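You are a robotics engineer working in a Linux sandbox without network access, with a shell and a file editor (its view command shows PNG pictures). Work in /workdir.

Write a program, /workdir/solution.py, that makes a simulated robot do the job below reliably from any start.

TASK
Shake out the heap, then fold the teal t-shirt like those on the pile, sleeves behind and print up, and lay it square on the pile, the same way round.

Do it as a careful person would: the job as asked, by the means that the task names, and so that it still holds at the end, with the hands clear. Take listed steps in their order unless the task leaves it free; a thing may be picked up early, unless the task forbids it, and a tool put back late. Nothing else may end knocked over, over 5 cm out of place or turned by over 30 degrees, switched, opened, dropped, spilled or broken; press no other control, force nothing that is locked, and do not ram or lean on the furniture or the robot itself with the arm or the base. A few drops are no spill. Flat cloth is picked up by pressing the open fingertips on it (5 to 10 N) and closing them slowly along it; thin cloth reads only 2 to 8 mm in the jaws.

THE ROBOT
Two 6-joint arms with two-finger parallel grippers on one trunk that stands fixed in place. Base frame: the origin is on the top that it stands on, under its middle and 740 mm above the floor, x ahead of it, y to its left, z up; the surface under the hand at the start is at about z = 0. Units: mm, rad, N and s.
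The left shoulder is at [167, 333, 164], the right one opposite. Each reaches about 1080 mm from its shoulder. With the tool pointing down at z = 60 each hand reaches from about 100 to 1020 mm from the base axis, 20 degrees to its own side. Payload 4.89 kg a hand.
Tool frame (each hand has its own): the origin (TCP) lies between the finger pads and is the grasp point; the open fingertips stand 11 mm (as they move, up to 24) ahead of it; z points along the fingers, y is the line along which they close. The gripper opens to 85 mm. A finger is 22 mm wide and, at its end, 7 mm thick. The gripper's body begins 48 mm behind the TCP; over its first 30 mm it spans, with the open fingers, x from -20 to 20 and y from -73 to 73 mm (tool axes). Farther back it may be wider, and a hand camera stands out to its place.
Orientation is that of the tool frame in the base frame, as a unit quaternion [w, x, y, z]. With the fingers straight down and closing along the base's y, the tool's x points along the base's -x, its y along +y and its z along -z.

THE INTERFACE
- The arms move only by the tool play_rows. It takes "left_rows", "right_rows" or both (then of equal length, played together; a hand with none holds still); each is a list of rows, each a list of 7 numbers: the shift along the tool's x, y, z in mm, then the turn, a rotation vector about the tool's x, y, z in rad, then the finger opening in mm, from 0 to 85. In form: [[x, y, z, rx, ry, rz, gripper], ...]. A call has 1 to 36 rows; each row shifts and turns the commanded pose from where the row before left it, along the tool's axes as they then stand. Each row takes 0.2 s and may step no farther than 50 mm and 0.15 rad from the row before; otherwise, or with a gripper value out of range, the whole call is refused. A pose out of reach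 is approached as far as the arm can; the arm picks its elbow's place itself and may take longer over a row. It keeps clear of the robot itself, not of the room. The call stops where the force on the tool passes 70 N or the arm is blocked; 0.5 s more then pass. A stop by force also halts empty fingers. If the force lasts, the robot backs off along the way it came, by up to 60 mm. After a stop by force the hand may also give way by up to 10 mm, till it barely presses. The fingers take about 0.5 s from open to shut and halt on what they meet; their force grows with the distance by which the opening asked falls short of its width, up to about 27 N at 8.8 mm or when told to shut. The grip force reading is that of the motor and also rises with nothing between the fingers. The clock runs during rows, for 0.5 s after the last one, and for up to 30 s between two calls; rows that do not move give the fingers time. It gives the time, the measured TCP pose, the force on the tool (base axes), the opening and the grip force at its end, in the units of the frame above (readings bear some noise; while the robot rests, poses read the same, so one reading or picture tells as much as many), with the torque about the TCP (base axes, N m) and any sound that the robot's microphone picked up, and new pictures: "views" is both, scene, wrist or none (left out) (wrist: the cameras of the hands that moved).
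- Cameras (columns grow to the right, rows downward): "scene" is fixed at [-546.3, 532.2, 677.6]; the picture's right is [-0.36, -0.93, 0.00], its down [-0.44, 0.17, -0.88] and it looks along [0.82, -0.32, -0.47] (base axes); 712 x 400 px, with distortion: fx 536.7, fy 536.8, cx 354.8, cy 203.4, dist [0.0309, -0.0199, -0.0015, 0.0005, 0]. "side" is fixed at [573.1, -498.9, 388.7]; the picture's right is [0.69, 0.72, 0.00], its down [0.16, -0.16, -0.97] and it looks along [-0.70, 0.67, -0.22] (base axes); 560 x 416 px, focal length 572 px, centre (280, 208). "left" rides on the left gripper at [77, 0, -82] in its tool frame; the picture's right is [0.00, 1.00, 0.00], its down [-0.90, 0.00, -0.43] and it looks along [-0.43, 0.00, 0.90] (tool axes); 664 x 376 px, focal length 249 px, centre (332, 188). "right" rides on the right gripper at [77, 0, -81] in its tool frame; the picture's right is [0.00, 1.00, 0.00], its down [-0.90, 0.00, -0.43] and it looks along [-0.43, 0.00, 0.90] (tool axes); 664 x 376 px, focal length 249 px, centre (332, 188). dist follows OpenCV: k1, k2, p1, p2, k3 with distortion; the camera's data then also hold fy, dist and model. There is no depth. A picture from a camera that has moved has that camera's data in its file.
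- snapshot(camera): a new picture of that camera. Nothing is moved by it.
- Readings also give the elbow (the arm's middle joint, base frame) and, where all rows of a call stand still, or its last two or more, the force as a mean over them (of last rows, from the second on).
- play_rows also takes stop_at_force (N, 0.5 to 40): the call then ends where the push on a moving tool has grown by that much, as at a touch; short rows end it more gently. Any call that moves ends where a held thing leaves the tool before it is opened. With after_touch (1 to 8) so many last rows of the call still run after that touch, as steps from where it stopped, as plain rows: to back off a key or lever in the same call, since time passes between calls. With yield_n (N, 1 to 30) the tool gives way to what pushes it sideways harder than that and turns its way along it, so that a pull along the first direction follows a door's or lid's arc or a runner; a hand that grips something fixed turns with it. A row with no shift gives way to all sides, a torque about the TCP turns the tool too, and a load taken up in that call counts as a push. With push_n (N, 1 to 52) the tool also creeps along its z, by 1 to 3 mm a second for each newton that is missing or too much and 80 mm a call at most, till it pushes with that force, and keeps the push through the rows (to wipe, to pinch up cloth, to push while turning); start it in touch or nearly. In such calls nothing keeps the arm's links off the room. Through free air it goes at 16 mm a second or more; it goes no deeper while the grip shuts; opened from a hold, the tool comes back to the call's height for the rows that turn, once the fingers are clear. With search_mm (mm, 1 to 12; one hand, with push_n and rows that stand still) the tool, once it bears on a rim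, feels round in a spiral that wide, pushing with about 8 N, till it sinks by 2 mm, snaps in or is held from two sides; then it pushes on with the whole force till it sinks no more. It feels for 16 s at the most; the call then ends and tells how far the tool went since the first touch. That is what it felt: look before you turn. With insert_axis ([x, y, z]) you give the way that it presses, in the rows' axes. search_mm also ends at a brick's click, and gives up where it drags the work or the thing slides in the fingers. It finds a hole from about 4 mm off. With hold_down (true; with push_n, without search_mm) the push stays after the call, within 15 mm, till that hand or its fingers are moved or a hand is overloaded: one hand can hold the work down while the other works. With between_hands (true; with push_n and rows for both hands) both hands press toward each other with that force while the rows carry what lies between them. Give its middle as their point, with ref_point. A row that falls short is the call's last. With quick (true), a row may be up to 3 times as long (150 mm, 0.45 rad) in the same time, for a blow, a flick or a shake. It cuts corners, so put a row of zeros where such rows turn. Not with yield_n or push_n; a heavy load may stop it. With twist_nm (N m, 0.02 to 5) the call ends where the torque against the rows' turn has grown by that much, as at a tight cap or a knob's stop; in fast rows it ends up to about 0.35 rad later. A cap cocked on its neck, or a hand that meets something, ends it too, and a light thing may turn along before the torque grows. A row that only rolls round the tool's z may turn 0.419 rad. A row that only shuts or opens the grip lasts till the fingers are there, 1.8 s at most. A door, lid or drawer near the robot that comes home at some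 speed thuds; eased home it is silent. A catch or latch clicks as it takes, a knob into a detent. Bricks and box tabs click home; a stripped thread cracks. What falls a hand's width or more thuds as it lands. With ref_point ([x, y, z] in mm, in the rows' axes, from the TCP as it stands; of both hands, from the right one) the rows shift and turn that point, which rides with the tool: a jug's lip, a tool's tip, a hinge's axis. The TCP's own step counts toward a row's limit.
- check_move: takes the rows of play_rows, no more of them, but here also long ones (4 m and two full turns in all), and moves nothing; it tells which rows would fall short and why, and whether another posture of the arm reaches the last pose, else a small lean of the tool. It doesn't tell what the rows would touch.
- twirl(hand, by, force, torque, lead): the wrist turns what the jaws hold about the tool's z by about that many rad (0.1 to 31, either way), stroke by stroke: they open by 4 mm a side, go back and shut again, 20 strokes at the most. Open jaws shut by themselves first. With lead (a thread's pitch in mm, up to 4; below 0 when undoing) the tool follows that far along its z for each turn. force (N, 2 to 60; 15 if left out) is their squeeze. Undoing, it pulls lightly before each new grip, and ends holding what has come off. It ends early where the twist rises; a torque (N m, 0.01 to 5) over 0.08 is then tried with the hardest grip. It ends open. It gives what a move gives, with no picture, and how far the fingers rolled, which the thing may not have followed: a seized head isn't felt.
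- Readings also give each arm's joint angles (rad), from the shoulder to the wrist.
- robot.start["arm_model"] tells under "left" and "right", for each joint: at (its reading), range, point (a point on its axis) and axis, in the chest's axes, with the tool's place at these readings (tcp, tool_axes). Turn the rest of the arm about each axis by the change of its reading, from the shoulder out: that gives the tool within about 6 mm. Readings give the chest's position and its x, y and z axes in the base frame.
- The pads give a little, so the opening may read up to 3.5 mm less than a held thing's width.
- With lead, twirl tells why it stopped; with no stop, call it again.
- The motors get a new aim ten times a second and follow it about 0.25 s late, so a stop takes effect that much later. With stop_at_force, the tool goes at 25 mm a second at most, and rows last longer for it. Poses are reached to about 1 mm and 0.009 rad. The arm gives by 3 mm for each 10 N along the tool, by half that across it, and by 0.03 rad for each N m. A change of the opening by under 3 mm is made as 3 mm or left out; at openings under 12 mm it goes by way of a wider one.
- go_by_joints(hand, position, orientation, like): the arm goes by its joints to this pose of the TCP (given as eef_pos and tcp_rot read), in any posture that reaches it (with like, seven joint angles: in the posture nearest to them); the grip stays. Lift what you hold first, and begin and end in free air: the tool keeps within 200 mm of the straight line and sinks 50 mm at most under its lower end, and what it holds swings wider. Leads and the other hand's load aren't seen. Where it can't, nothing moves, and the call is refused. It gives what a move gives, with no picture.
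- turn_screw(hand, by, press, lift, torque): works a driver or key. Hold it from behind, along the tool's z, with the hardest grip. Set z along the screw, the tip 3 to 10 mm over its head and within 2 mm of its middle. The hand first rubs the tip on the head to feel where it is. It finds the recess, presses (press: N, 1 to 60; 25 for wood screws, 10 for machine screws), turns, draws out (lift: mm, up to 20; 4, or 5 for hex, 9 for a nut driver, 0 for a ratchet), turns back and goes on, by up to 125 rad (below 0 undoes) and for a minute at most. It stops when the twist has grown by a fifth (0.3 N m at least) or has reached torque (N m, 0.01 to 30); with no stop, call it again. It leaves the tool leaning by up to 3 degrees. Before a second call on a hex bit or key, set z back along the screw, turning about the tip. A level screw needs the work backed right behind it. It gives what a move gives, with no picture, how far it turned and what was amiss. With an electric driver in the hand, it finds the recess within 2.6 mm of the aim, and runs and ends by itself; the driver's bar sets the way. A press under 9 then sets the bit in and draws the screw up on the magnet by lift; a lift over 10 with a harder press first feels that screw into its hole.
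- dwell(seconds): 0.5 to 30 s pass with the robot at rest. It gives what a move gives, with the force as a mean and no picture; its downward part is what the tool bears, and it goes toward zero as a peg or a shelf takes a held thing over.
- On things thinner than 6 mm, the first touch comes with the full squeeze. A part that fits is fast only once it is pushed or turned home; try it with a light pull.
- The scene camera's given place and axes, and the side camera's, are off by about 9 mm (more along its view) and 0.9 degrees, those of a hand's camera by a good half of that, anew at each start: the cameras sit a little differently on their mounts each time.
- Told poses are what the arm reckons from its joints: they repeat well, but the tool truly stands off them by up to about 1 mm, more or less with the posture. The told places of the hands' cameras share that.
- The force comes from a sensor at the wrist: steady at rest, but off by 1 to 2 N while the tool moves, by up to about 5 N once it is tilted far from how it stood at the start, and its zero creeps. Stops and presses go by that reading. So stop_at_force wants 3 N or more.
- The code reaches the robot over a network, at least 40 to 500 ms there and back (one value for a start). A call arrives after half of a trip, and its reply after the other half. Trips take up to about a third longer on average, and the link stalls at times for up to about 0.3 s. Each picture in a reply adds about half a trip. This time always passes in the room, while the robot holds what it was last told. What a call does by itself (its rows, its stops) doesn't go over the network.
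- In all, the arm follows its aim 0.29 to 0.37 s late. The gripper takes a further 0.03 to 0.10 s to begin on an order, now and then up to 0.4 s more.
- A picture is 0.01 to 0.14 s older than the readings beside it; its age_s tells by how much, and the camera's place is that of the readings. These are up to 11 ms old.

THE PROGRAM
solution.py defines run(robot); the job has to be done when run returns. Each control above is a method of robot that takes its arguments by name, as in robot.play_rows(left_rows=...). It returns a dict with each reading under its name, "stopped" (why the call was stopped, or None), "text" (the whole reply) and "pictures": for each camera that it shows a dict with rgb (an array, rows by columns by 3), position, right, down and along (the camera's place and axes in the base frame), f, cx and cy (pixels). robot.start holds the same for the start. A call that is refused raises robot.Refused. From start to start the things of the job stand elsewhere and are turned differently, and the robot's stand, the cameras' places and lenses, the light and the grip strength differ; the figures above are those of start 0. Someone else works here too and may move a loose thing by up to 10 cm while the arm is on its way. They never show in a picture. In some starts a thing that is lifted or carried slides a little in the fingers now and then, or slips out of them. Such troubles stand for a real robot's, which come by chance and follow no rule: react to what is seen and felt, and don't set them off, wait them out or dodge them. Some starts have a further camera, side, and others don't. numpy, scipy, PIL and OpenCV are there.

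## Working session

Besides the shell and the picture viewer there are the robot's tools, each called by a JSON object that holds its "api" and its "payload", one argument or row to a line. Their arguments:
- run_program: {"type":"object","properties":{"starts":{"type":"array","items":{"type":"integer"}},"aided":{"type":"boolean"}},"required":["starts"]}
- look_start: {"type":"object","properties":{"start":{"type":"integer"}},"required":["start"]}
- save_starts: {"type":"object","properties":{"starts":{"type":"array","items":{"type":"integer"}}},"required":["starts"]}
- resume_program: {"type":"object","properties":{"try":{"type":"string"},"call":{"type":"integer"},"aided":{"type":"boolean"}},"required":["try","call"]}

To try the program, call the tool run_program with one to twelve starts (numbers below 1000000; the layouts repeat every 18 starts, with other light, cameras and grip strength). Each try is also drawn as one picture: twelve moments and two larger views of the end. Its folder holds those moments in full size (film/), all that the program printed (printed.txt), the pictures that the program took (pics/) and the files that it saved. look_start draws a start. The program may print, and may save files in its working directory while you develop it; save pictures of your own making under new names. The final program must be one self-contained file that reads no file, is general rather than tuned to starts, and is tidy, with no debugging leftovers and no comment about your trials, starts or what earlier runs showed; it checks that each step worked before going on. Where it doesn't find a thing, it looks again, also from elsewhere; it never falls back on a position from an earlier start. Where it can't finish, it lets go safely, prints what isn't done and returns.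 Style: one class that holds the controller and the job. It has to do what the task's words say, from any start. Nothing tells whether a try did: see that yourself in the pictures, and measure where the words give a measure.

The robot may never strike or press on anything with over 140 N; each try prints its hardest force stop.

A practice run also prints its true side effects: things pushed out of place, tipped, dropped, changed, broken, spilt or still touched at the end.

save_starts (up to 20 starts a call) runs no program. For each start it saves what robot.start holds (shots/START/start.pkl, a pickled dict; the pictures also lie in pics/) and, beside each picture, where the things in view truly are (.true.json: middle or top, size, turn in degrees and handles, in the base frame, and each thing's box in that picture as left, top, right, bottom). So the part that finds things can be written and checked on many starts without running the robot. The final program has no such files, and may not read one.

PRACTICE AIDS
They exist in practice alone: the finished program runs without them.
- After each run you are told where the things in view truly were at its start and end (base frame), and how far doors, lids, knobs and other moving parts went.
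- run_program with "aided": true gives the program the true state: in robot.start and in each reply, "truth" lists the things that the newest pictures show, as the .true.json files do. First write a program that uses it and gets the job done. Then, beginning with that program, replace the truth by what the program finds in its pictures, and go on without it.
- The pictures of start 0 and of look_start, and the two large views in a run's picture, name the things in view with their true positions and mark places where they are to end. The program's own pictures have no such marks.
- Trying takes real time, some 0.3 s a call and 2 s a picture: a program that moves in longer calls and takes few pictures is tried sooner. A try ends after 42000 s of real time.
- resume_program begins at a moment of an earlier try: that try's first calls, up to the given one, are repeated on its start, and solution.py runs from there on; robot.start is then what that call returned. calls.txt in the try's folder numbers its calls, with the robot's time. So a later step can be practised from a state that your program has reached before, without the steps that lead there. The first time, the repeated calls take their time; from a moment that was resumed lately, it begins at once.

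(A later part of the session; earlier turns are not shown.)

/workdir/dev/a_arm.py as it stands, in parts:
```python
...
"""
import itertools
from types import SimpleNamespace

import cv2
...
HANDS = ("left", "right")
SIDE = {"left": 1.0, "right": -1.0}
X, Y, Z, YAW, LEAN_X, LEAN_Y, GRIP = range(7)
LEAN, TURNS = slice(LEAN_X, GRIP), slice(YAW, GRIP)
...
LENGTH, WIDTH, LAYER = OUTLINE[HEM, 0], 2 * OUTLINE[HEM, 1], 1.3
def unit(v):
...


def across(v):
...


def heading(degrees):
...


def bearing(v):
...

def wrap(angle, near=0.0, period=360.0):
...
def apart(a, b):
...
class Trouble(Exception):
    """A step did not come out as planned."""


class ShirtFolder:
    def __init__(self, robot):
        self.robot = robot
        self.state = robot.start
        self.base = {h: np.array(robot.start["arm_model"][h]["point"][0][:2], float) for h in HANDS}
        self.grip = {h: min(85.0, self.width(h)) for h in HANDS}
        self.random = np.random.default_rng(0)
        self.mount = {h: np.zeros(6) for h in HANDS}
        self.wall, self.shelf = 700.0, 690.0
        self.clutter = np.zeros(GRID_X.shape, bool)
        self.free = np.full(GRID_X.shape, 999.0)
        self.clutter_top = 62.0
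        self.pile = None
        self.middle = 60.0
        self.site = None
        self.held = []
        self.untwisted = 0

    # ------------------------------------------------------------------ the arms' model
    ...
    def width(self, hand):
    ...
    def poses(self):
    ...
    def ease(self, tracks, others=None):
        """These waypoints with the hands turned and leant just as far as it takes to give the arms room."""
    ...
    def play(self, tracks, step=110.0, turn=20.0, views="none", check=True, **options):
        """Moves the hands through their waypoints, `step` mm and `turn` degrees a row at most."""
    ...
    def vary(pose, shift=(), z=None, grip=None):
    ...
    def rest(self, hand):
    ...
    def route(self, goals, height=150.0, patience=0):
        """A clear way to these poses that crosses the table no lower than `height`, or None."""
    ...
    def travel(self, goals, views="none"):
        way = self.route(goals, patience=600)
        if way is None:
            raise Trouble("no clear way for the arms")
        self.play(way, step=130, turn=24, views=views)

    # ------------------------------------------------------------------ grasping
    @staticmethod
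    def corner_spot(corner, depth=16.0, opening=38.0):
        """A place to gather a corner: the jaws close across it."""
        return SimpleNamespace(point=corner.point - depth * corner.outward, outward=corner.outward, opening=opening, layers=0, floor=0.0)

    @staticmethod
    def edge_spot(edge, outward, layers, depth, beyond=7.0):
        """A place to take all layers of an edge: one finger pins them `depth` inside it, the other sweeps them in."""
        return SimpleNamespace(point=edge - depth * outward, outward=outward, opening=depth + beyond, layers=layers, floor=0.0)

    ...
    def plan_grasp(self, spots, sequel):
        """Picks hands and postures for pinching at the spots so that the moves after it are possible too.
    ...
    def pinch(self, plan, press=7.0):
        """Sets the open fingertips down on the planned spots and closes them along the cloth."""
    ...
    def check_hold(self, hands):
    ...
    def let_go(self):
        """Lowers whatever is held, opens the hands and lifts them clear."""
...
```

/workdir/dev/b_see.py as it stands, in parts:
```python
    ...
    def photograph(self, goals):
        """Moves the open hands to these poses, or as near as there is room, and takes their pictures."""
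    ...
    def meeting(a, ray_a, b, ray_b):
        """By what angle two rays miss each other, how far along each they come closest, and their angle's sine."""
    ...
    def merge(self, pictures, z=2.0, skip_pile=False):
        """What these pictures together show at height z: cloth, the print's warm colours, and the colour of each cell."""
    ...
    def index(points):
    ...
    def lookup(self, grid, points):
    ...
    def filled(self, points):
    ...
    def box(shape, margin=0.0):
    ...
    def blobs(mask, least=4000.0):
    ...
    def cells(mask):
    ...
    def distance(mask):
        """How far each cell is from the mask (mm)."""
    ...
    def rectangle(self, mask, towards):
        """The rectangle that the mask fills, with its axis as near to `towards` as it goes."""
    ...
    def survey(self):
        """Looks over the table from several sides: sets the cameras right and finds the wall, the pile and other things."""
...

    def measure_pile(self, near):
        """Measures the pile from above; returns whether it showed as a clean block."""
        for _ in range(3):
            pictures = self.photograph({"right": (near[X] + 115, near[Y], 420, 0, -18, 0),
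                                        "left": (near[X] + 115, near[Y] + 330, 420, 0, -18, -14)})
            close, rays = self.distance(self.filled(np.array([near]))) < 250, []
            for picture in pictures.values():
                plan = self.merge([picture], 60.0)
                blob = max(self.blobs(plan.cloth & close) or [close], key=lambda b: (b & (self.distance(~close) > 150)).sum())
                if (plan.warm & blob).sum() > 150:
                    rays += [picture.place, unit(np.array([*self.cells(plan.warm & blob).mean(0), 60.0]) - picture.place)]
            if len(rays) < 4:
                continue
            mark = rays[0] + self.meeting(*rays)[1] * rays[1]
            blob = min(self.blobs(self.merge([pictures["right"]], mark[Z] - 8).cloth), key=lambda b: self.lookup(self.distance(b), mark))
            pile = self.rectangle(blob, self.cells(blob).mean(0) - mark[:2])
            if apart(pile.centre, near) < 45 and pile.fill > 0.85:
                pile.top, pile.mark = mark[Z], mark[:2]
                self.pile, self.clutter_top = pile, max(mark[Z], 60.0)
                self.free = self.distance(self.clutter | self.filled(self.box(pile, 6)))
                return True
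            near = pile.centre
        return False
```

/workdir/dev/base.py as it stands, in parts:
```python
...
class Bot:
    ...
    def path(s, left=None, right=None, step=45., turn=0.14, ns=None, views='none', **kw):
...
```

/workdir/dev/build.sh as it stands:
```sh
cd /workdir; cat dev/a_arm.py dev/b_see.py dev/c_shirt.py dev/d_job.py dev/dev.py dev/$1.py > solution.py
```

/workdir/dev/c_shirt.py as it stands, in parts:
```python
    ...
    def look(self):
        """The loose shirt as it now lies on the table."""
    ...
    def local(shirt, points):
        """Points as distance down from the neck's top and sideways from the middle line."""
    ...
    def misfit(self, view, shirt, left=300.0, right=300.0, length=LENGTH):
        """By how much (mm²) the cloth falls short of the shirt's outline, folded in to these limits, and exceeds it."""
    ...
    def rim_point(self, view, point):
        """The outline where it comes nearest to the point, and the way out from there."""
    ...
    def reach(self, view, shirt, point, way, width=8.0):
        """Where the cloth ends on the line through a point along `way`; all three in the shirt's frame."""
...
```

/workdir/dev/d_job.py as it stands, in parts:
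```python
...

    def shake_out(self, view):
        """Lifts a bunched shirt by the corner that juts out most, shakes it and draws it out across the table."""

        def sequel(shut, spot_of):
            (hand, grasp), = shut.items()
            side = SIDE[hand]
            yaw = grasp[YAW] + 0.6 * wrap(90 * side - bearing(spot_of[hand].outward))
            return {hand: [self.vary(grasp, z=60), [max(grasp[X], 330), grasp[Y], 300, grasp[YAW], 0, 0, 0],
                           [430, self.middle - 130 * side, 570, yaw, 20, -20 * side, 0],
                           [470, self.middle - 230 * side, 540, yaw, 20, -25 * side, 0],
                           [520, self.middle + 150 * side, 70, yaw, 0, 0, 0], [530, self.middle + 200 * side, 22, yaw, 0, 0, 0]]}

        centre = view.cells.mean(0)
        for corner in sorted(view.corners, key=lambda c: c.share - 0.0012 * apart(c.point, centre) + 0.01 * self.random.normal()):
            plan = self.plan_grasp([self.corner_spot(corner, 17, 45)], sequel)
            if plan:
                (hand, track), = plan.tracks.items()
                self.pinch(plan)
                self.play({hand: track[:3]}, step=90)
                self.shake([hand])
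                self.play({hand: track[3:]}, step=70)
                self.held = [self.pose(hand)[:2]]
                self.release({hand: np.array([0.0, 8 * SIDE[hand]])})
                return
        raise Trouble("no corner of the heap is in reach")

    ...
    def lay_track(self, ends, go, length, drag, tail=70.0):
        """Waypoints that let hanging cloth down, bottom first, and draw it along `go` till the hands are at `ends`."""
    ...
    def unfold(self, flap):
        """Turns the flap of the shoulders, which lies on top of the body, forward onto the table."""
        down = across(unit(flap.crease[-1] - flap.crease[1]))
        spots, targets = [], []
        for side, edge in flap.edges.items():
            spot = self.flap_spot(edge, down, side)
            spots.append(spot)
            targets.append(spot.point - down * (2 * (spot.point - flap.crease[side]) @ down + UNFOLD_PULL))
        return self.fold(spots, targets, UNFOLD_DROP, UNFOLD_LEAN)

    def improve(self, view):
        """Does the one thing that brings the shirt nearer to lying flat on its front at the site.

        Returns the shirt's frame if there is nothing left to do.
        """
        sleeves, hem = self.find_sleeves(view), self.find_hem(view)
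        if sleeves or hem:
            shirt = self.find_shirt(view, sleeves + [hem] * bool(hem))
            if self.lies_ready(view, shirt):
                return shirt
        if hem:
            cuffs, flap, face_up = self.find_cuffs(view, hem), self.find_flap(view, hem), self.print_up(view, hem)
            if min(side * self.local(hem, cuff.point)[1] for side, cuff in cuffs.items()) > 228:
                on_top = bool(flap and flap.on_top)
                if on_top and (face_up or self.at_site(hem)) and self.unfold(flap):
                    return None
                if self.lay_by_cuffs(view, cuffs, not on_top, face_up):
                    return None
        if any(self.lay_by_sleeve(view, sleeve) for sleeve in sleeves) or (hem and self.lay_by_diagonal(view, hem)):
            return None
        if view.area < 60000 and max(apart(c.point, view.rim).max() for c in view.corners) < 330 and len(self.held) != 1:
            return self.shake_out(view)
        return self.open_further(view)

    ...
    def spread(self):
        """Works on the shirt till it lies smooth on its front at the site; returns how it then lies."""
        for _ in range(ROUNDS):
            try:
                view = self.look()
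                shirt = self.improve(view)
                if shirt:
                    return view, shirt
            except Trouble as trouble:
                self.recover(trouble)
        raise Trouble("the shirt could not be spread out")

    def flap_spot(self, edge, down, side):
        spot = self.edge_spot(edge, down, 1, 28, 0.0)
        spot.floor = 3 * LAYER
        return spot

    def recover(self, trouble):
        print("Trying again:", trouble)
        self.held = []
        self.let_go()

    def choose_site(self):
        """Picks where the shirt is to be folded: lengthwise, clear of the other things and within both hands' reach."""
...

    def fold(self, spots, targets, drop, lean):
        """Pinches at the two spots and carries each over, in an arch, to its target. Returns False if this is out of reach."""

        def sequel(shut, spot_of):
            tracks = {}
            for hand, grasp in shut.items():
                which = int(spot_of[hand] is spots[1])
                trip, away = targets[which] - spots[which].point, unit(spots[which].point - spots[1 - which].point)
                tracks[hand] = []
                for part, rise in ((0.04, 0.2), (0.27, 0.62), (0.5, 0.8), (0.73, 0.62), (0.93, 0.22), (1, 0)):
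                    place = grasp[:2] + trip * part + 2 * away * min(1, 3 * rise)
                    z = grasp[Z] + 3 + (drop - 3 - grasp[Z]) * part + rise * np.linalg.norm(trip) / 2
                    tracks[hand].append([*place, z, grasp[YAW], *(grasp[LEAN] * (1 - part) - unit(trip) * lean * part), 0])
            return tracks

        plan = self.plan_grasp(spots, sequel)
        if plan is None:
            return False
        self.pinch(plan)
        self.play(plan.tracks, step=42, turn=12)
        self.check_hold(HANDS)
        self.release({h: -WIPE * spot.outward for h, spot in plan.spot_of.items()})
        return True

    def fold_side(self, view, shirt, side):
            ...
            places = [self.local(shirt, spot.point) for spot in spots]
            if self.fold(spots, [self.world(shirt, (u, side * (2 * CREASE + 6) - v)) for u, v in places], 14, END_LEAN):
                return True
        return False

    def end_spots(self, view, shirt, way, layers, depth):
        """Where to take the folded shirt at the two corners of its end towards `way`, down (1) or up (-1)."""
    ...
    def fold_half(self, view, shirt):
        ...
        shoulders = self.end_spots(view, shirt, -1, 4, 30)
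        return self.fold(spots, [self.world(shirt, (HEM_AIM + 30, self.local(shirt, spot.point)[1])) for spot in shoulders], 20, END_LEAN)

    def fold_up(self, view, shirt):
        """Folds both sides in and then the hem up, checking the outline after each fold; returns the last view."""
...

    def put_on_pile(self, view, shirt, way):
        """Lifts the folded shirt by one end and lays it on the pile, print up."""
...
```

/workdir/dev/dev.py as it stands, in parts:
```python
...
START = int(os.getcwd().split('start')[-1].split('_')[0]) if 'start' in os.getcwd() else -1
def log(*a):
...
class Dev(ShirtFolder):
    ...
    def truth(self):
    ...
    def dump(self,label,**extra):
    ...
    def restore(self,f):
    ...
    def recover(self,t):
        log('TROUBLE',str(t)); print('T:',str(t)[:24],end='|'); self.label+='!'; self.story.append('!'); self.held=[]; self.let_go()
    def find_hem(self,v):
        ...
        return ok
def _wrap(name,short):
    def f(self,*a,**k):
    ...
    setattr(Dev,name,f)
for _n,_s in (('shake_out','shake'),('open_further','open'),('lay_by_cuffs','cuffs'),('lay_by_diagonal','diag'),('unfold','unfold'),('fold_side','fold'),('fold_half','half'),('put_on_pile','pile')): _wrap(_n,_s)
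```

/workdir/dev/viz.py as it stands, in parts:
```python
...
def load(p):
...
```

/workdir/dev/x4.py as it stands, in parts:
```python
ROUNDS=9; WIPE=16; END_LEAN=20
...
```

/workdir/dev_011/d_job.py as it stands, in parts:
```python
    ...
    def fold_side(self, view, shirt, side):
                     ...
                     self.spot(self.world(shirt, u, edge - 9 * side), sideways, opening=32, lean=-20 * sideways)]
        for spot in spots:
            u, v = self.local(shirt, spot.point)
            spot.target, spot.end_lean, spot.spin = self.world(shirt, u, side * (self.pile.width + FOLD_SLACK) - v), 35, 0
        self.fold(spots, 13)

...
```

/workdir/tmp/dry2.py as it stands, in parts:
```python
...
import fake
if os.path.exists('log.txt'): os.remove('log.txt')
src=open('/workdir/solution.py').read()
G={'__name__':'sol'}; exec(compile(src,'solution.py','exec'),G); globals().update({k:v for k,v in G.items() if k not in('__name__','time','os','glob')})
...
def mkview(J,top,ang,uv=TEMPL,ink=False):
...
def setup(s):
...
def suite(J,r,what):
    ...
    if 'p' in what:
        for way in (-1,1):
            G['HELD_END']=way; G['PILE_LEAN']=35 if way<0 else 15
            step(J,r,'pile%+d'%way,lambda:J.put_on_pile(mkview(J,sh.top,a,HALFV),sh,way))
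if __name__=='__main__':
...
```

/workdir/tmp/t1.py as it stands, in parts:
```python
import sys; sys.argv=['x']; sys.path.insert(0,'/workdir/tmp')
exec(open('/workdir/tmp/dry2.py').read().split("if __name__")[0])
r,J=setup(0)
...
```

```bash
cd /workdir; cp -r dev dev_020; python3 - <<'E'
import re
def sub(f,a,b,n=1):
    s=open(f).read(); assert a in s,(f,a); open(f,'w').write(s.replace(a,b) if n==0 else s.replace(a,b,n))
A,B,C,D='dev/a_arm.py','dev/b_see.py','dev/c_shirt.py','dev/d_job.py'
sub(A,"        self.untwisted = 0\n","")
sub(A,'''        way = self.route(goals, patience=600)
        if way is None:
            raise Trouble("no clear way for the arms")
        self.play(way, step=130, turn=24, views=views)
''','''        for tries_left in (1, 0):
            way = self.route(goals, 150 if tries_left else 260, patience=600)
            try:
                if way is None:
                    raise Trouble("no clear way for the arms")
                return self.play(way, step=130, turn=24, views=views)
            except Trouble:
                if not tries_left:
                    raise
''')
sub(A,'''    def corner_spot(corner, depth=16.0, opening=38.0):''','''    def corner_spot(corner, depth=16.0, opening=38.0, floor=0.0):''')
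sub(A,"opening=opening, layers=0, floor=0.0)","opening=opening, layers=0, floor=floor)")
sub(A,"def edge_spot(edge, outward, layers, depth, beyond=7.0):","def edge_spot(edge, outward, layers, depth, beyond=7.0, floor=0.0):")
sub(A,"layers=layers, floor=0.0)","layers=layers, floor=floor)")
s=open(B).read(); i=s.index("    def measure_pile")
s=s[:i]+'''    def view_block(self, near):
        """The printed block of cloth near this place, measured from above, or None if no print shows there."""
        pictures = self.photograph({"right": (near[X] + 115, near[Y], 420, 0, -18, 0),
                                    "left": (near[X] + 115, near[Y] + 330, 420, 0, -18, -14)})
        close, rays = self.distance(self.filled(np.array([near]))) < 250, []
        for picture in pictures.values():
            plan = self.merge([picture], 60.0)
            blob = max(self.blobs(plan.cloth & close) or [close], key=lambda b: (b & (self.distance(~close) > 150)).sum())
            if (plan.warm & blob).sum() < 150:
                return None
            rays += [picture.place, unit(np.array([*self.cells(plan.warm & blob).mean(0), 60.0]) - picture.place)]
        mark = rays[0] + self.meeting(*rays)[1] * rays[1]
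        plan = self.merge([pictures["right"]], mark[Z] - 8)
        blob = min(self.blobs(plan.cloth) or [close], key=lambda b: self.lookup(self.distance(b), mark))
        block = self.rectangle(blob, self.cells(blob).mean(0) - mark[:2])
        block.top, block.mark, block.cells, block.printed = mark[Z], mark[:2], self.cells(blob), (plan.warm & blob).sum()
        return block

    def measure_pile(self, near):
        """Measures the pile from above; returns whether it showed as a clean block."""
        for _ in range(3):
            pile = self.view_block(near)
            if pile and apart(pile.centre, near) < 45 and pile.fill > 0.85:
                self.pile, self.clutter_top = pile, max(pile.top, 60.0)
                self.free = self.distance(self.clutter | self.filled(self.box(pile, 6)))
                return True
            near = pile.centre if pile else near + self.random.normal(0, 30, 2)
        return False
'''
open(B,'w').write(s)

sub(D,'''    def shake_out(self, view):
        """Lifts a bunched shirt by the corner that juts out most, shakes it and draws it out across the table."""
''','''    def shake_out(self, view):
        """Shakes out a bunched shirt by the corner that juts out most."""
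        centre = view.cells.mean(0)
        corners = sorted(view.corners, key=lambda c: c.share - 0.0012 * apart(c.point, centre) + 0.01 * self.random.normal())
        rim = [self.rim_point(view, point) for point in view.rim[::max(len(view.rim) // 8, 1)]]
        self.draw_out([self.corner_spot(corner, 17, 45) for corner in corners + rim])

    def draw_out(self, spots):
        """Lifts the shirt at the first of these spots that is in reach, shakes it and draws it out across the table."""
''')
sub(D,"return {hand: [self.vary(grasp, z=60), [max","return {hand: [self.vary(grasp, (0, 0, 60)), [max")
sub(D,'''        centre = view.cells.mean(0)
        for corner in sorted(view.corners, key=lambda c: c.share - 0.0012 * apart(c.point, centre) + 0.01 * self.random.normal()):
            plan = self.plan_grasp([self.corner_spot(corner, 17, 45)], sequel)
''','''        for spot in spots:
            plan = self.plan_grasp([spot], sequel)
''')
sub(D,'''            spot = self.flap_spot(edge, down, side)
''','''            spot = self.edge_spot(edge, down, 1, 28, beyond=0.0, floor=3 * LAYER)
''')
sub(D,"UNFOLD_PULL","15"); sub(D,"return self.fold(spots, targets, UNFOLD_DROP, UNFOLD_LEAN)","return self.fold(spots, targets, 10)")
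sub(D,'''    def flap_spot(self, edge, down, side):
        spot = self.edge_spot(edge, down, 1, 28, 0.0)
        spot.floor = 3 * LAYER
        return spot

    def recover(self, trouble):
        print("Trying again:", trouble)
        self.held = []
        self.let_go()

''','')
sub(D,"max(apart(c.point, view.rim).max() for c in view.corners) < 330","apart(view.rim[::8, None], view.rim).max() < 330")
sub(D,'''        for _ in range(ROUNDS):
            try:
                view = self.look()
                shirt = self.improve(view)
                if shirt:
                    return view, shirt
            except Trouble as trouble:
                self.recover(trouble)
''','''        mishaps = 0
        while self.has_time() and mishaps < 5:
            try:
                view = self.look()
                shirt = self.improve(view)
                if shirt:
                    return view, shirt
                mishaps = 0
            except MISHAPS as trouble:
                mishaps += 1
                self.recover(trouble)
''')
sub(D,"def fold(self, spots, targets, drop, lean):","def fold(self, spots, targets, drop, lean=20.0):")
sub(D,"-WIPE * spot","-16 * spot")
sub(D,"(2 * CREASE + 6) - v)) for u, v in places], 14, END_LEAN)","(self.pile.width - 2) - v)) for u, v in places], 14)")
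sub(D,"(HEM_AIM + 30, self.local(shirt, spot.point)[1])) for spot in shoulders], 20, END_LEAN)","(HEM_AIM + 30, self.local(shirt, spot.point)[1])) for spot in shoulders], 20)")
s=open(D).read(); i=s.index("    def put_on_pile")
s=s[:i]+'''    # ------------------------------------------------------------------ stacking

    def put_on_pile(self, view, shirt):
        """Lifts the folded shirt by its fold and lays it on the pile, print up. Returns False if this is out of reach."""
        pile = self.pile
        spots = self.end_spots(view, shirt, 1, 8, 36)
        block = self.rectangle(view.mask, shirt.down)
        start, span = (spots[0].point + spots[1].point) / 2, apart(spots[0].point, spots[1].point)
        inward, go = across(unit(spots[0].point - spots[1].point)), -pile.axis
        inset = (block.centre - start) @ inward
        turn = wrap(bearing(go) - bearing(-block.axis))
        end, length = pile.centre + go * inset - across(go) * ((block.centre - start) @ across(-block.axis)), inset + block.length / 2
        high = pile.top + length + 45

        def sequel(shut, spot_of):
            first = wrap(bearing(spot_of["left"].point - spot_of["right"].point), 90)
            lifted, over = start + inward * length * 0.7, end - go * length * 0.6
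            stations = [(start + inward * 12, 45, 0, 0), ((start + lifted) / 2, high * 0.55, 0, 0.3), (lifted, high, 0, 0.6),
                        ((lifted + over) / 2, high, 0.5, 0.8), (over, high, 1, 1), (end, pile.top + 20, 1, 1)]
            return {h: [[*(place + SIDE[h] * span / 2 * heading(first + turn * part)), z, grasp[YAW] + turn * part,
                         *(grasp[LEAN] * (1 - tilt) - 20 * go * tilt), 0] for place, z, part, tilt in stations]
                    for h, grasp in shut.items()}

        plan = self.plan_grasp(spots, sequel)
        if plan is None:
            return False
        self.pinch(plan)
        self.play({h: track[:3] for h, track in plan.tracks.items()}, step=55, turn=14)
        self.check_hold(HANDS)
        self.play({h: track[3:4] for h, track in plan.tracks.items()}, step=55, turn=14)
        tracks = self.lay_track({h: np.array([*track[-1][:LEAN_X], *(-20 * go), 0]) for h, track in plan.tracks.items()}, go, length, 15, 45)
        self.play({h: track[:1] for h, track in tracks.items()}, step=55, turn=14)
        self.check_hold(HANDS)
        self.play({h: track[1:] for h, track in tracks.items()}, step=42, turn=12)
        self.smooth_off(go)
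        return True

    def smooth_off(self, go):
        """Opens the fingers and strokes them off over the fold, which takes out the groove that they leave."""
        tracks = {}
        for hand, pose in self.poses().items():
            tracks[hand] = [self.vary(pose, go * way, self.pile.top + z, self.width(hand) + 22)
                            for way, z in ((4, 23), (10, IRON_Z + 2), (IRON * 0.5, IRON_Z), (IRON * 0.75, IRON_Z), (IRON, IRON_Z + 2), (IRON + 6, 65))]
            for waypoint, upright in zip(tracks[hand], (0.4, 0.8, 1, 1, 1, 1)):
                waypoint[LEAN] -= upright * min(pose[LEAN] @ go, 0) * go
        self.play(self.ease(tracks), step=45, turn=8, check=False)

    def placing(self):
        """How what now lies on top of the pile differs from the shirt that did before, or None if no print shows."""
        pile, block = self.pile, self.view_block(self.pile.centre)
        if block is None:
            return None
        frame = SimpleNamespace(top=pile.centre, down=pile.axis)
        beyond = (np.abs(self.local(frame, block.cells)) - [pile.length / 2, pile.width / 2]).max(1)
        return SimpleNamespace(rise=block.top - pile.top, overhang=np.sort(beyond)[-15], printed=block.printed / pile.printed,
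                               shift=self.local(frame, block.mark) - self.local(frame, pile.mark))

    def check_pile(self):
        top = self.placing()
        if top is None or top.rise < 5 or top.printed < 0.7:
            raise Trouble("the shirt doesn't lie on the pile with its print up")
        if top.overhang > 30 or np.abs(top.shift).max() > 30:
            raise Trouble("the shirt doesn't lie square on the pile")

    def clear_pile(self):
        """Draws the shirt off the pile if it lies there."""
        for way in (0, -70, 70):
            top = self.placing()
            if top and abs(top.rise) < 5 and top.overhang < 12 and np.abs(top.shift).max() < 6 and abs(top.printed - 1) < 0.12:
                return
            point = SimpleNamespace(point=self.pile.centre + way * self.pile.axis, outward=self.pile.axis)
            try:
                self.draw_out([self.corner_spot(point, 0, 50, self.pile.top + 4)])
                return
            except Trouble as trouble:
                self.recover(trouble)

    # ------------------------------------------------------------------ the job

    def has_time(self):
        return self.state["time_s"] < PATIENCE

    def recover(self, trouble):
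        print("Trying again:", trouble)
        self.held = []
        self.let_go()

    def work(self):
        """Does the job, beginning anew where a step has gone wrong; returns what isn't done, if anything."""
        undone = "the shirt isn't folded"
        for attempt in range(6):
            try:
                if self.site is None:
                    self.survey()
                    self.choose_site()
                elif attempt:
                    self.clear_pile()
                view, shirt = self.spread()
                self.fold_up(view, shirt)
                self.check_pile()
                return None
            except MISHAPS as trouble:
                undone = f"the shirt doesn't lie folded on the pile ({trouble})"
                self.recover(trouble)
                if not self.has_time():
                    break
        return undone

    def park(self):
        try:
            self.travel({h: track[0] for h, track in self.ease({h: [self.rest(h)] for h in HANDS}).items()})
        except Trouble as trouble:
            print("The hands stay where they are:", trouble)
'''
open(D,'w').write(s)
sub(A,'''    """A step did not come out as planned."""

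''','''    """A step did not come out as planned."""


# An outline that makes no sense shows as one of the last two.
MISHAPS = (Trouble, ValueError, IndexError)

''')
E
grep -n "def fold_up" -A24 dev/d_job.py
```

```text
277:    def fold_up(self, view, shirt):
278-        """Folds both sides in and then the hem up, checking the outline after each fold; returns the last view."""
279-        half, limits = self.pile.width / 2 + 3, {}
280-        for fold, limit in ((lambda: self.fold_side(view, shirt, 1), {"left": half}),
281-                            (lambda: self.fold_side(view, shirt, -1), {"right": half}),
282-                            (lambda: self.fold_half(view, shirt), {"length": LENGTH / 2})):
283-            for tries_left in (2, 1, 0):
284-                try:
285-                    if not fold():
286-                        raise Trouble("a fold is out of reach")
287-                    break
288-                except Trouble as trouble:
289-                    self.recover(trouble)
290-                    view = self.look()
291-                    off = self.misfit(view, shirt, **limits)
292-                    if not tries_left or off.missing_middle > 2000 or off.missing > 10000 or off.excess > 4000:
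293-                        raise
294-            view = self.look()
295-            limits.update(limit)
296-            off = self.misfit(view, shirt, **limits)
297-            if off.missing_middle > 3000 or off.excess > (4000 if len(limits) < 2 else 2000):
298-                raise Trouble("a fold has come out askew")
299-        return view
300-
301-    # ------------------------------------------------------------------ stacking
```

```bash
cd /workdir; python3 - <<'E'
def sub(f,a,b,n=1):
    s=open(f).read(); assert a in s,(f,a); open(f,'w').write(s.replace(a,b) if n==0 else s.replace(a,b,n))
A,B,C,D='dev/a_arm.py','dev/b_see.py','dev/c_shirt.py','dev/d_job.py'
s=open(D).read(); i=s.index("    def fold_up"); j=s.index("    # ------------------------------------------------------------------ stacking")
s=s[:i]+'''    def persist(self, step, view, shirt, limits):
        """Does a step on the shirt, trying again as long as a failed try leaves it lying as it was."""
        for tries_left in (2, 1, 0):
            try:
                if step(view, shirt):
                    return
                raise Trouble("the shirt lies out of reach")
            except Trouble as trouble:
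                self.recover(trouble)
                view = self.look()
                off = self.misfit(view, shirt, **limits)
                if not tries_left or off.missing_middle > 2500 or off.missing > 10000 or off.excess > 4000:
                    raise

    def fold_and_stack(self, view, shirt):
        """Folds both sides in and the hem up, checking the outline after each fold, and lays the shirt on the pile."""
        half, limits = self.pile.width / 2 + 3, {}
        for step, limit in ((partial(self.fold_side, side=1), {"left": half}), (partial(self.fold_side, side=-1), {"right": half}),
                            (self.fold_half, {"length": LENGTH / 2 - 6})):
            self.persist(step, view, shirt, limits)
            view = self.look()
            limits.update(limit)
            off = self.misfit(view, shirt, **limits)
            if off.missing_middle > 3500 or off.excess > (4000 if len(limits) < 2 else 2000):
                raise Trouble("a fold has come out askew")
        self.measure_pile(self.pile.centre)
        self.persist(self.put_on_pile, view, shirt, limits)

'''+s[j:]
open(D,'w').write(s)
sub(D,"self.fold_up(view, shirt)","self.fold_and_stack(view, shirt)")
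sub(A,"import itertools\n","import itertools\nfrom functools import partial\n")
sub(D,'''        inset = (block.centre - start) @ inward
        turn = wrap(bearing(go) - bearing(-block.axis))
        end, length = pile.centre + go * inset - across(go) * ((block.centre - start) @ across(-block.axis)), inset + block.length / 2
''','''        inset, aside = (block.centre - start) @ np.column_stack([inward, across(inward)])
        turn = wrap(bearing(go) + bearing(-block.axis) - 2 * bearing(inward))
        turned = heading(bearing(inward) + turn)
        end, length = pile.centre + inset * turned - aside * across(turned), inset + block.length / 2
''')
s=open('dev/dev.py').read()
s=s.replace("def _wrap(name,short):",'''    def placing(self):
        self.last=[]; o=super().placing(); self.dump('end',lines=[self.box(self.pile)])
        log('placing',*([round(o.rise,1),round(o.overhang,1),round(o.printed,2),o.shift] if o else ['none'])); return o
    def closeup(J,tag):
        p=J.pile; J.last=[]
        e=p.centre-95*p.axis+(p.width/2)*across(p.axis)
        pics=J.photograph({"right": (p.centre[X] + 50, p.centre[Y]-10, 260, 0, -14, 0),"left": (e[X] + 100, e[Y] + 120, 80, -10, 0, -40)})
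        for h,q in pics.items(): cv2.imwrite(f'{tag}_{h}.png',q.rgb[...,::-1])
        t=J.truth(); P=SimpleNamespace(top=p.centre,down=p.axis)
        if t: log('END',tag,'top',t['top_z'],'corners',J.local(P,np.array(t['corners'])[:,:2]),[c[2] for c in t['corners']],'hem',J.local(P,np.array(t['own_corners'])[:2,:2]),'neck',J.local(P,np.array(t['neck'][:2])),t['neck'][2])
def _wrap(name,short):''')
s=s.replace("('shake_out','shake')","('draw_out','shake')")
s=s.replace("log('TROUBLE',str(t)); print","log('TROUBLE',str(t) if isinstance(t,Trouble) else traceback.format_exc()); print")
open('dev/dev.py','w').write(s)
open('dev/x1.py','w').write('''PATIENCE=290; HEM_AIM=-11; IRON=(38,48)[START%2]; IRON_Z=(17,14)[START//2%2]
def run(robot):
    J=Dev(robot)
    try:
        u=J.work(); log('RESULT',u); print(str(u)[-40:],end=' ')
        if not u: J.closeup('a')
        J.park()
    except Exception: log(traceback.format_exc()); print('CRASH')
    print(*J.story)
''')
sub('dev/dev.py',"    def placing(self):",'''    def choose_site(J):
        super().choose_site(); p=J.pile; log('pile',p.centre,bearing(p.axis),p.length,p.width,p.top,'wall',J.wall,'site',J.site.top,bearing(J.site.down),'middle',J.middle)
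    def placing(self):''')
sub('tmp/dry2.py',"if os.path.exists('log.txt'): os.remove('log.txt')","open('log.txt','w').close()")
sub('tmp/dry2.py','''        for way in (-1,1):
            G['HELD_END']=way; G['PILE_LEAN']=35 if way<0 else 15
            step(J,r,'pile%+d'%way,lambda:J.put_on_pile(mkview(J,sh.top,a,HALFV),sh,way))''','''        step(J,r,'pile',lambda:J.put_on_pile(mkview(J,sh.top,a,HALFV),sh))''')
E
sh dev/build.sh x1; (python3 tmp/dry3.py kfbp 5,0,4,7,1,2,3,6 > tmp/d1.txt 2>&1 & python3 tmp/dry3.py kfbp 8,9,10,11,14,15,17,13,16 > tmp/d2.txt 2>&1; wait); cat tmp/d1.txt tmp/d2.txt
```

```text
s 5 site [180. 120.] -24 free 46 95 AK: rl0/0>2/0 go156[390] unfold: lr0/0>11/15 fold+1: lr0/0>19/20 fold-1: rl0/0>19/18 half: lr0/0>5/10 pile: lr0/0[218]
s 0 site [160. 200.] -24 free 25 96 AK: rl0/0>0/0 go156[358] unfold: lr0/0>6/9 fold+1: lr0/0>19/20 fold-1: lr0/22>20/19 half: lr0/0>8/7 pile: lr0/0[218]
s 4 site [180. 140.] -28 free 48 96 AK: rl0/0>2/3 go152[390] unfold: lr0/0>7/12 fold+1: lr0/0>20/19 fold-1: rl0/0>19/19 half: lr0/0>12/10 pile: lr0/0[217]
s 7 site [180. 220.] -20 free 54 74 AK: rl0/0>0/0 go160[390] unfold: lr0/0>7/13 fold+1: lr0/6>20/19 fold-1: lr0/0>20/19 half: lr0/0>10/8 pile: lr0/0[218]
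s 1 site [180. 190.] -16 free 60 54 AK: rl0/0>2/0 go164[405] unfold: lr0/0>5/16 fold+1: lr0/6>19/19 fold-1: rl0/0>24/16 half: lr0/0>9/10 pile: lr0/0[218]
s 2 site [160. 120.] -16 free 42 134 AK: rl0/0>1/0 go164[405] unfold: lr0/0>11/13 fold+1: lr0/0>20/19 fold-1: rl0/0>19/19 half: lr0/0>11/10 pile: lr0/0[218]
s 3 site [140. 240.] -28 free 44 140 AK: rl0/0>2/0 go152[376] unfold: lr0/0>14/3 fold+1: lr0/0>20/19 fold-1: rl0/0>19/19 half: lr0/0>17/4 pile: lr0/0[217]
s 6 site [180. 160.] -32 free 53 97 AK: rl0/0>2/0 go148[390] unfold: lr0/0>9/21 fold+1: lr0/0>19/19 fold-1: lr0/0>19/19 half: lr0/0>4/10 pile: lr0/0[218]

s 8 site [210.  70.] -4 free 56 44 AK: rl0/0>2/0 go176[405] unfold: lr0/0>17/24 fold+1: lr0/6>19/19 fold-1: rl0/0>19/19 half: lr0/0>16/16 pile: lr0/0[218]
s 9 site [200.  90.] -8 free 46 48 AK: rl0/0>1/0 go172[405] unfold: lr0/0>17/21 fold+1: lr0/0>19/19 fold-1: rl0/0>21/20 half: lr0/0>20/18 pile: lr0/0[218]
s 10 site [200. -60.] 28 free 144 34 AK: rl0/0>8/0 go-152[376] unfold: lr0/0>19/19 fold+1: lr22/0>13/19 fold-1: rl0/0>19/19 half: lr0/0>13/18 pile: lr0/0[217]
s 11 site [180. 180.] -16 free 92 50 AK: rl0/0>2/0 go164[405] unfold: lr0/0>8/16 fold+1: lr0/5>20/19 fold-1: rl0/0>23/21 half: lr0/0>11/13 pile: lr0/0[218]
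s 14 site [190. 290.] -32 free 38 63 AK: rl0/0>3/5 go148[376] unfold: lr0/0>13/8 fold+1: lr0/0>19/19 fold-1: lr0/0>19/19 half: lr0/0>20/17 pile: lr0/0[218]
s 15 site [190.  60.] -12 free 41 75 AK: rl0/0>2/0 go168[405] unfold: lr0/0>16/19 fold+1: lr0/0>19/20 fold-1: rl0/0>19/20 half: lr0/0>16/15 pile: lr0/0[218]
s 17 site [180. 210.] -20 free 50 71 AK: rl0/0>1/0 go160[390] unfold: lr0/0>4/14 fold+1: lr0/13>19/19 fold-1: lr0/0>19/19 half: lr0/0>10/11 pile: lr0/0[218]
s 13 site [210.  70.] -4 free 56 54 AK: rl0/0>2/0 go176[405] unfold: lr0/0>17/24 fold+1: lr0/6>19/19 fold-1: rl0/0>19/19 half: lr0/0>16/16 pile: lr0/6[218]
s 16 site [180. 170.] -32 free 52 83 AK: rl0/0>1/3 go148[390] unfold: lr0/0>4/13 fold+1: lr0/0>20/19 fold-1: lr0/0>19/19 half: lr0/0>4/15 pile: lr0/0[218]
```

```bash
cd /workdir; cat tmp/tee3.py | head -20; cat > tmp/blk.py <<'E'
import sys; sys.argv=['x']; sys.path.insert(0,'/workdir/tmp')
from dry2 import *
r,J=setup(2)
def pics(f):
    d=pickle.load(open(f,'rb'))
    return {h:NS(hand=h,rgb=c['rgb'],f=c['f'],centre=np.array([c['cx'],c['cy']]),place=c['position'],axes=np.column_stack([c['right'],c['down'],c['along']])) for h,c in zip(HANDS,d['pics'])}
J.restore('/workdir/runs/018_start2/look12.pkl'); print(J.pile)
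J.photograph=lambda g:pics('/workdir/runs/018_start2/look12.pkl')
b=J.view_block(J.pile.centre); print({k:v for k,v in vars(b).items() if k!='cells'}); J.pile.printed=b.printed
print(J.placing()); J.check_pile(); print(J.measure_pile(J.pile.centre))
J.restore('/workdir/runs/018_start2/look12.pkl'); J.pile.printed=b.printed; J.clear_pile(); print(J.story); J.park()
E
python3 tmp/blk.py
```

```text
import sys; sys.argv=['x']; sys.path.insert(0,'/workdir/tmp')
exec(open('/workdir/tmp/dry2.py').read().split("if __name__")[0])
sys.path.insert(0,'/workdir/dev'); import looks
def loadview(J,f):
    d=pickle.load(open(f,'rb')); J.restore(f)
    pics=[NS(rgb=c['rgb'],place=c['position'],axes=np.column_stack([c['right'],c['down'],c['along']]),f=c['f'],centre=np.array([c['cx'],c['cy']])) for c in d['pics']]
    plan=J.merge(pics,skip_pile=True); return d,J.describe(J.blobs(plan.cloth)[0],plan.colour)
if __name__=='__main__':
  r,J=setup(5); ims=[]
  L='1:04 10:06 10:08 11:06 11:09 2:04 2:07 3:04 3:06 3:09 4:03 4:06 5:06 6:08 7:06 9:07 5:03 7:03 4:07 5:07'.split()
  for k in L:
    s,n=k.split(':'); d,v=loadview(J,f'/workdir/runs/015_start{s}/look{n}.pkl'); h=ShirtFolder.find_hem(J,v)
    fl=J.find_flap(v,h); cu=J.find_cuffs(v,h)
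    print(k,'up',J.print_up(v,h),len(v.ink),fl and (np.round(fl.contrasts,2),fl.on_top),[J.local(h,c.point).round().tolist() for c in cu.values()])
    U,V=np.meshgrid(np.arange(90,340,1.0),np.arange(-230,230,1.0),indexing='ij'); P=J.world(h,np.stack([U,V],-1))
    t=cv2.cvtColor(np.clip(170+J.lookup(v.shade,P)*420,0,255).astype(np.uint8),cv2.COLOR_GRAY2RGB)
    for p in list(fl.edges.values())+list(fl.crease.values()) if fl else []:
        q=J.local(h,p); cv2.circle(t,(int(230+q[1]),int(q[0]-90)),2,(255,0,0),-1)
    cv2.putText(t,k,(2,240),0,0.5,(255,0,0),1); ims.append(t)
  looks.montage(ims,4,'/workdir/tmp/a.png')
namespace(centre=array([ 432.66369523, -321.01656068]), axis=array([ 0.98427122, -0.17666399]), length=np.float64(231.71872369899856), width=np.float64(203.8422341228966), fill=np.float64(0.9872536407573175), top=np.float64(62.42672868935847), mark=array([ 362.68611683, -301.10593169]))
{'centre': array([ 437.2599996, -322.1799987]), 'axis': array([ 0.98994949, -0.14142139]), 'length': np.float64(237.64619681186286), 'width': np.float64(225.1078067768887), 'fill': np.float64(0.9609687901755034), 'top': np.float64(83.08968700156055), 'mark': array([ 386.13229469, -310.97618857]), 'printed': np.int64(875)}
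Traceback (most recent call last):
  File "/workdir/tmp/blk.py", line 10, in <module>
    print(J.placing()); J.check_pile(); print(J.measure_pile(J.pile.centre))
          ~~~~~~~~~^^
  File "solution.py", line 1368, in placing
    self.last=[]; o=super().placing(); self.dump('end',lines=[self.box(self.pile)])
                                       ~~~~~~~~~^^^^^^^^^^^^^^^^^^^^^^^^^^^^^^^^^^^
  File "solution.py", line 1326, in dump
    pickle.dump(dict(pics=pics,truth=self.state.get('truth'),call=self.robot._n-1,label=label,self=keep,**extra),open('look%02d.pkl'%self.k,'wb')); log('dump',self.k,label); self.last=[]
    ~~~~~~~~~~~^^^^^^^^^^^^^^^^^^^^^^^^^^^^^^^^^^^^^^^^^^^^^^^^^^^^^^^^^^^^^^^^^^^^^^^^^^^^^^^^^^^^^^^^^^^^^^^^^^^^^^^^^^^^^^^^^^^^^^^^^^^^^^^^^^^
_pickle.PicklingError: Can't pickle <function <lambda> at 0x7f608c8cb560>: attribute lookup <lambda> on __main__ failed
```

```bash
cd /workdir; sed -i 's/^J.photograph=lambda g:/Dev.photograph=lambda J,g:/' tmp/blk.py; python3 tmp/blk.py | tail -4
```

```text
{'centre': array([ 437.2599996, -322.1799987]), 'axis': array([ 0.98994949, -0.14142139]), 'length': np.float64(237.64619681186286), 'width': np.float64(225.1078067768887), 'fill': np.float64(0.9609687901755034), 'top': np.float64(83.08968700156055), 'mark': array([ 386.13229469, -310.97618857]), 'printed': np.int64(875)}
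namespace(rise=np.float64(20.66295831220208), overhang=np.float64(16.166185344329946), printed=np.float64(1.0), shift=array([24.82111705, -5.57291446]))
True
['half', 'pile', 'shake']
```

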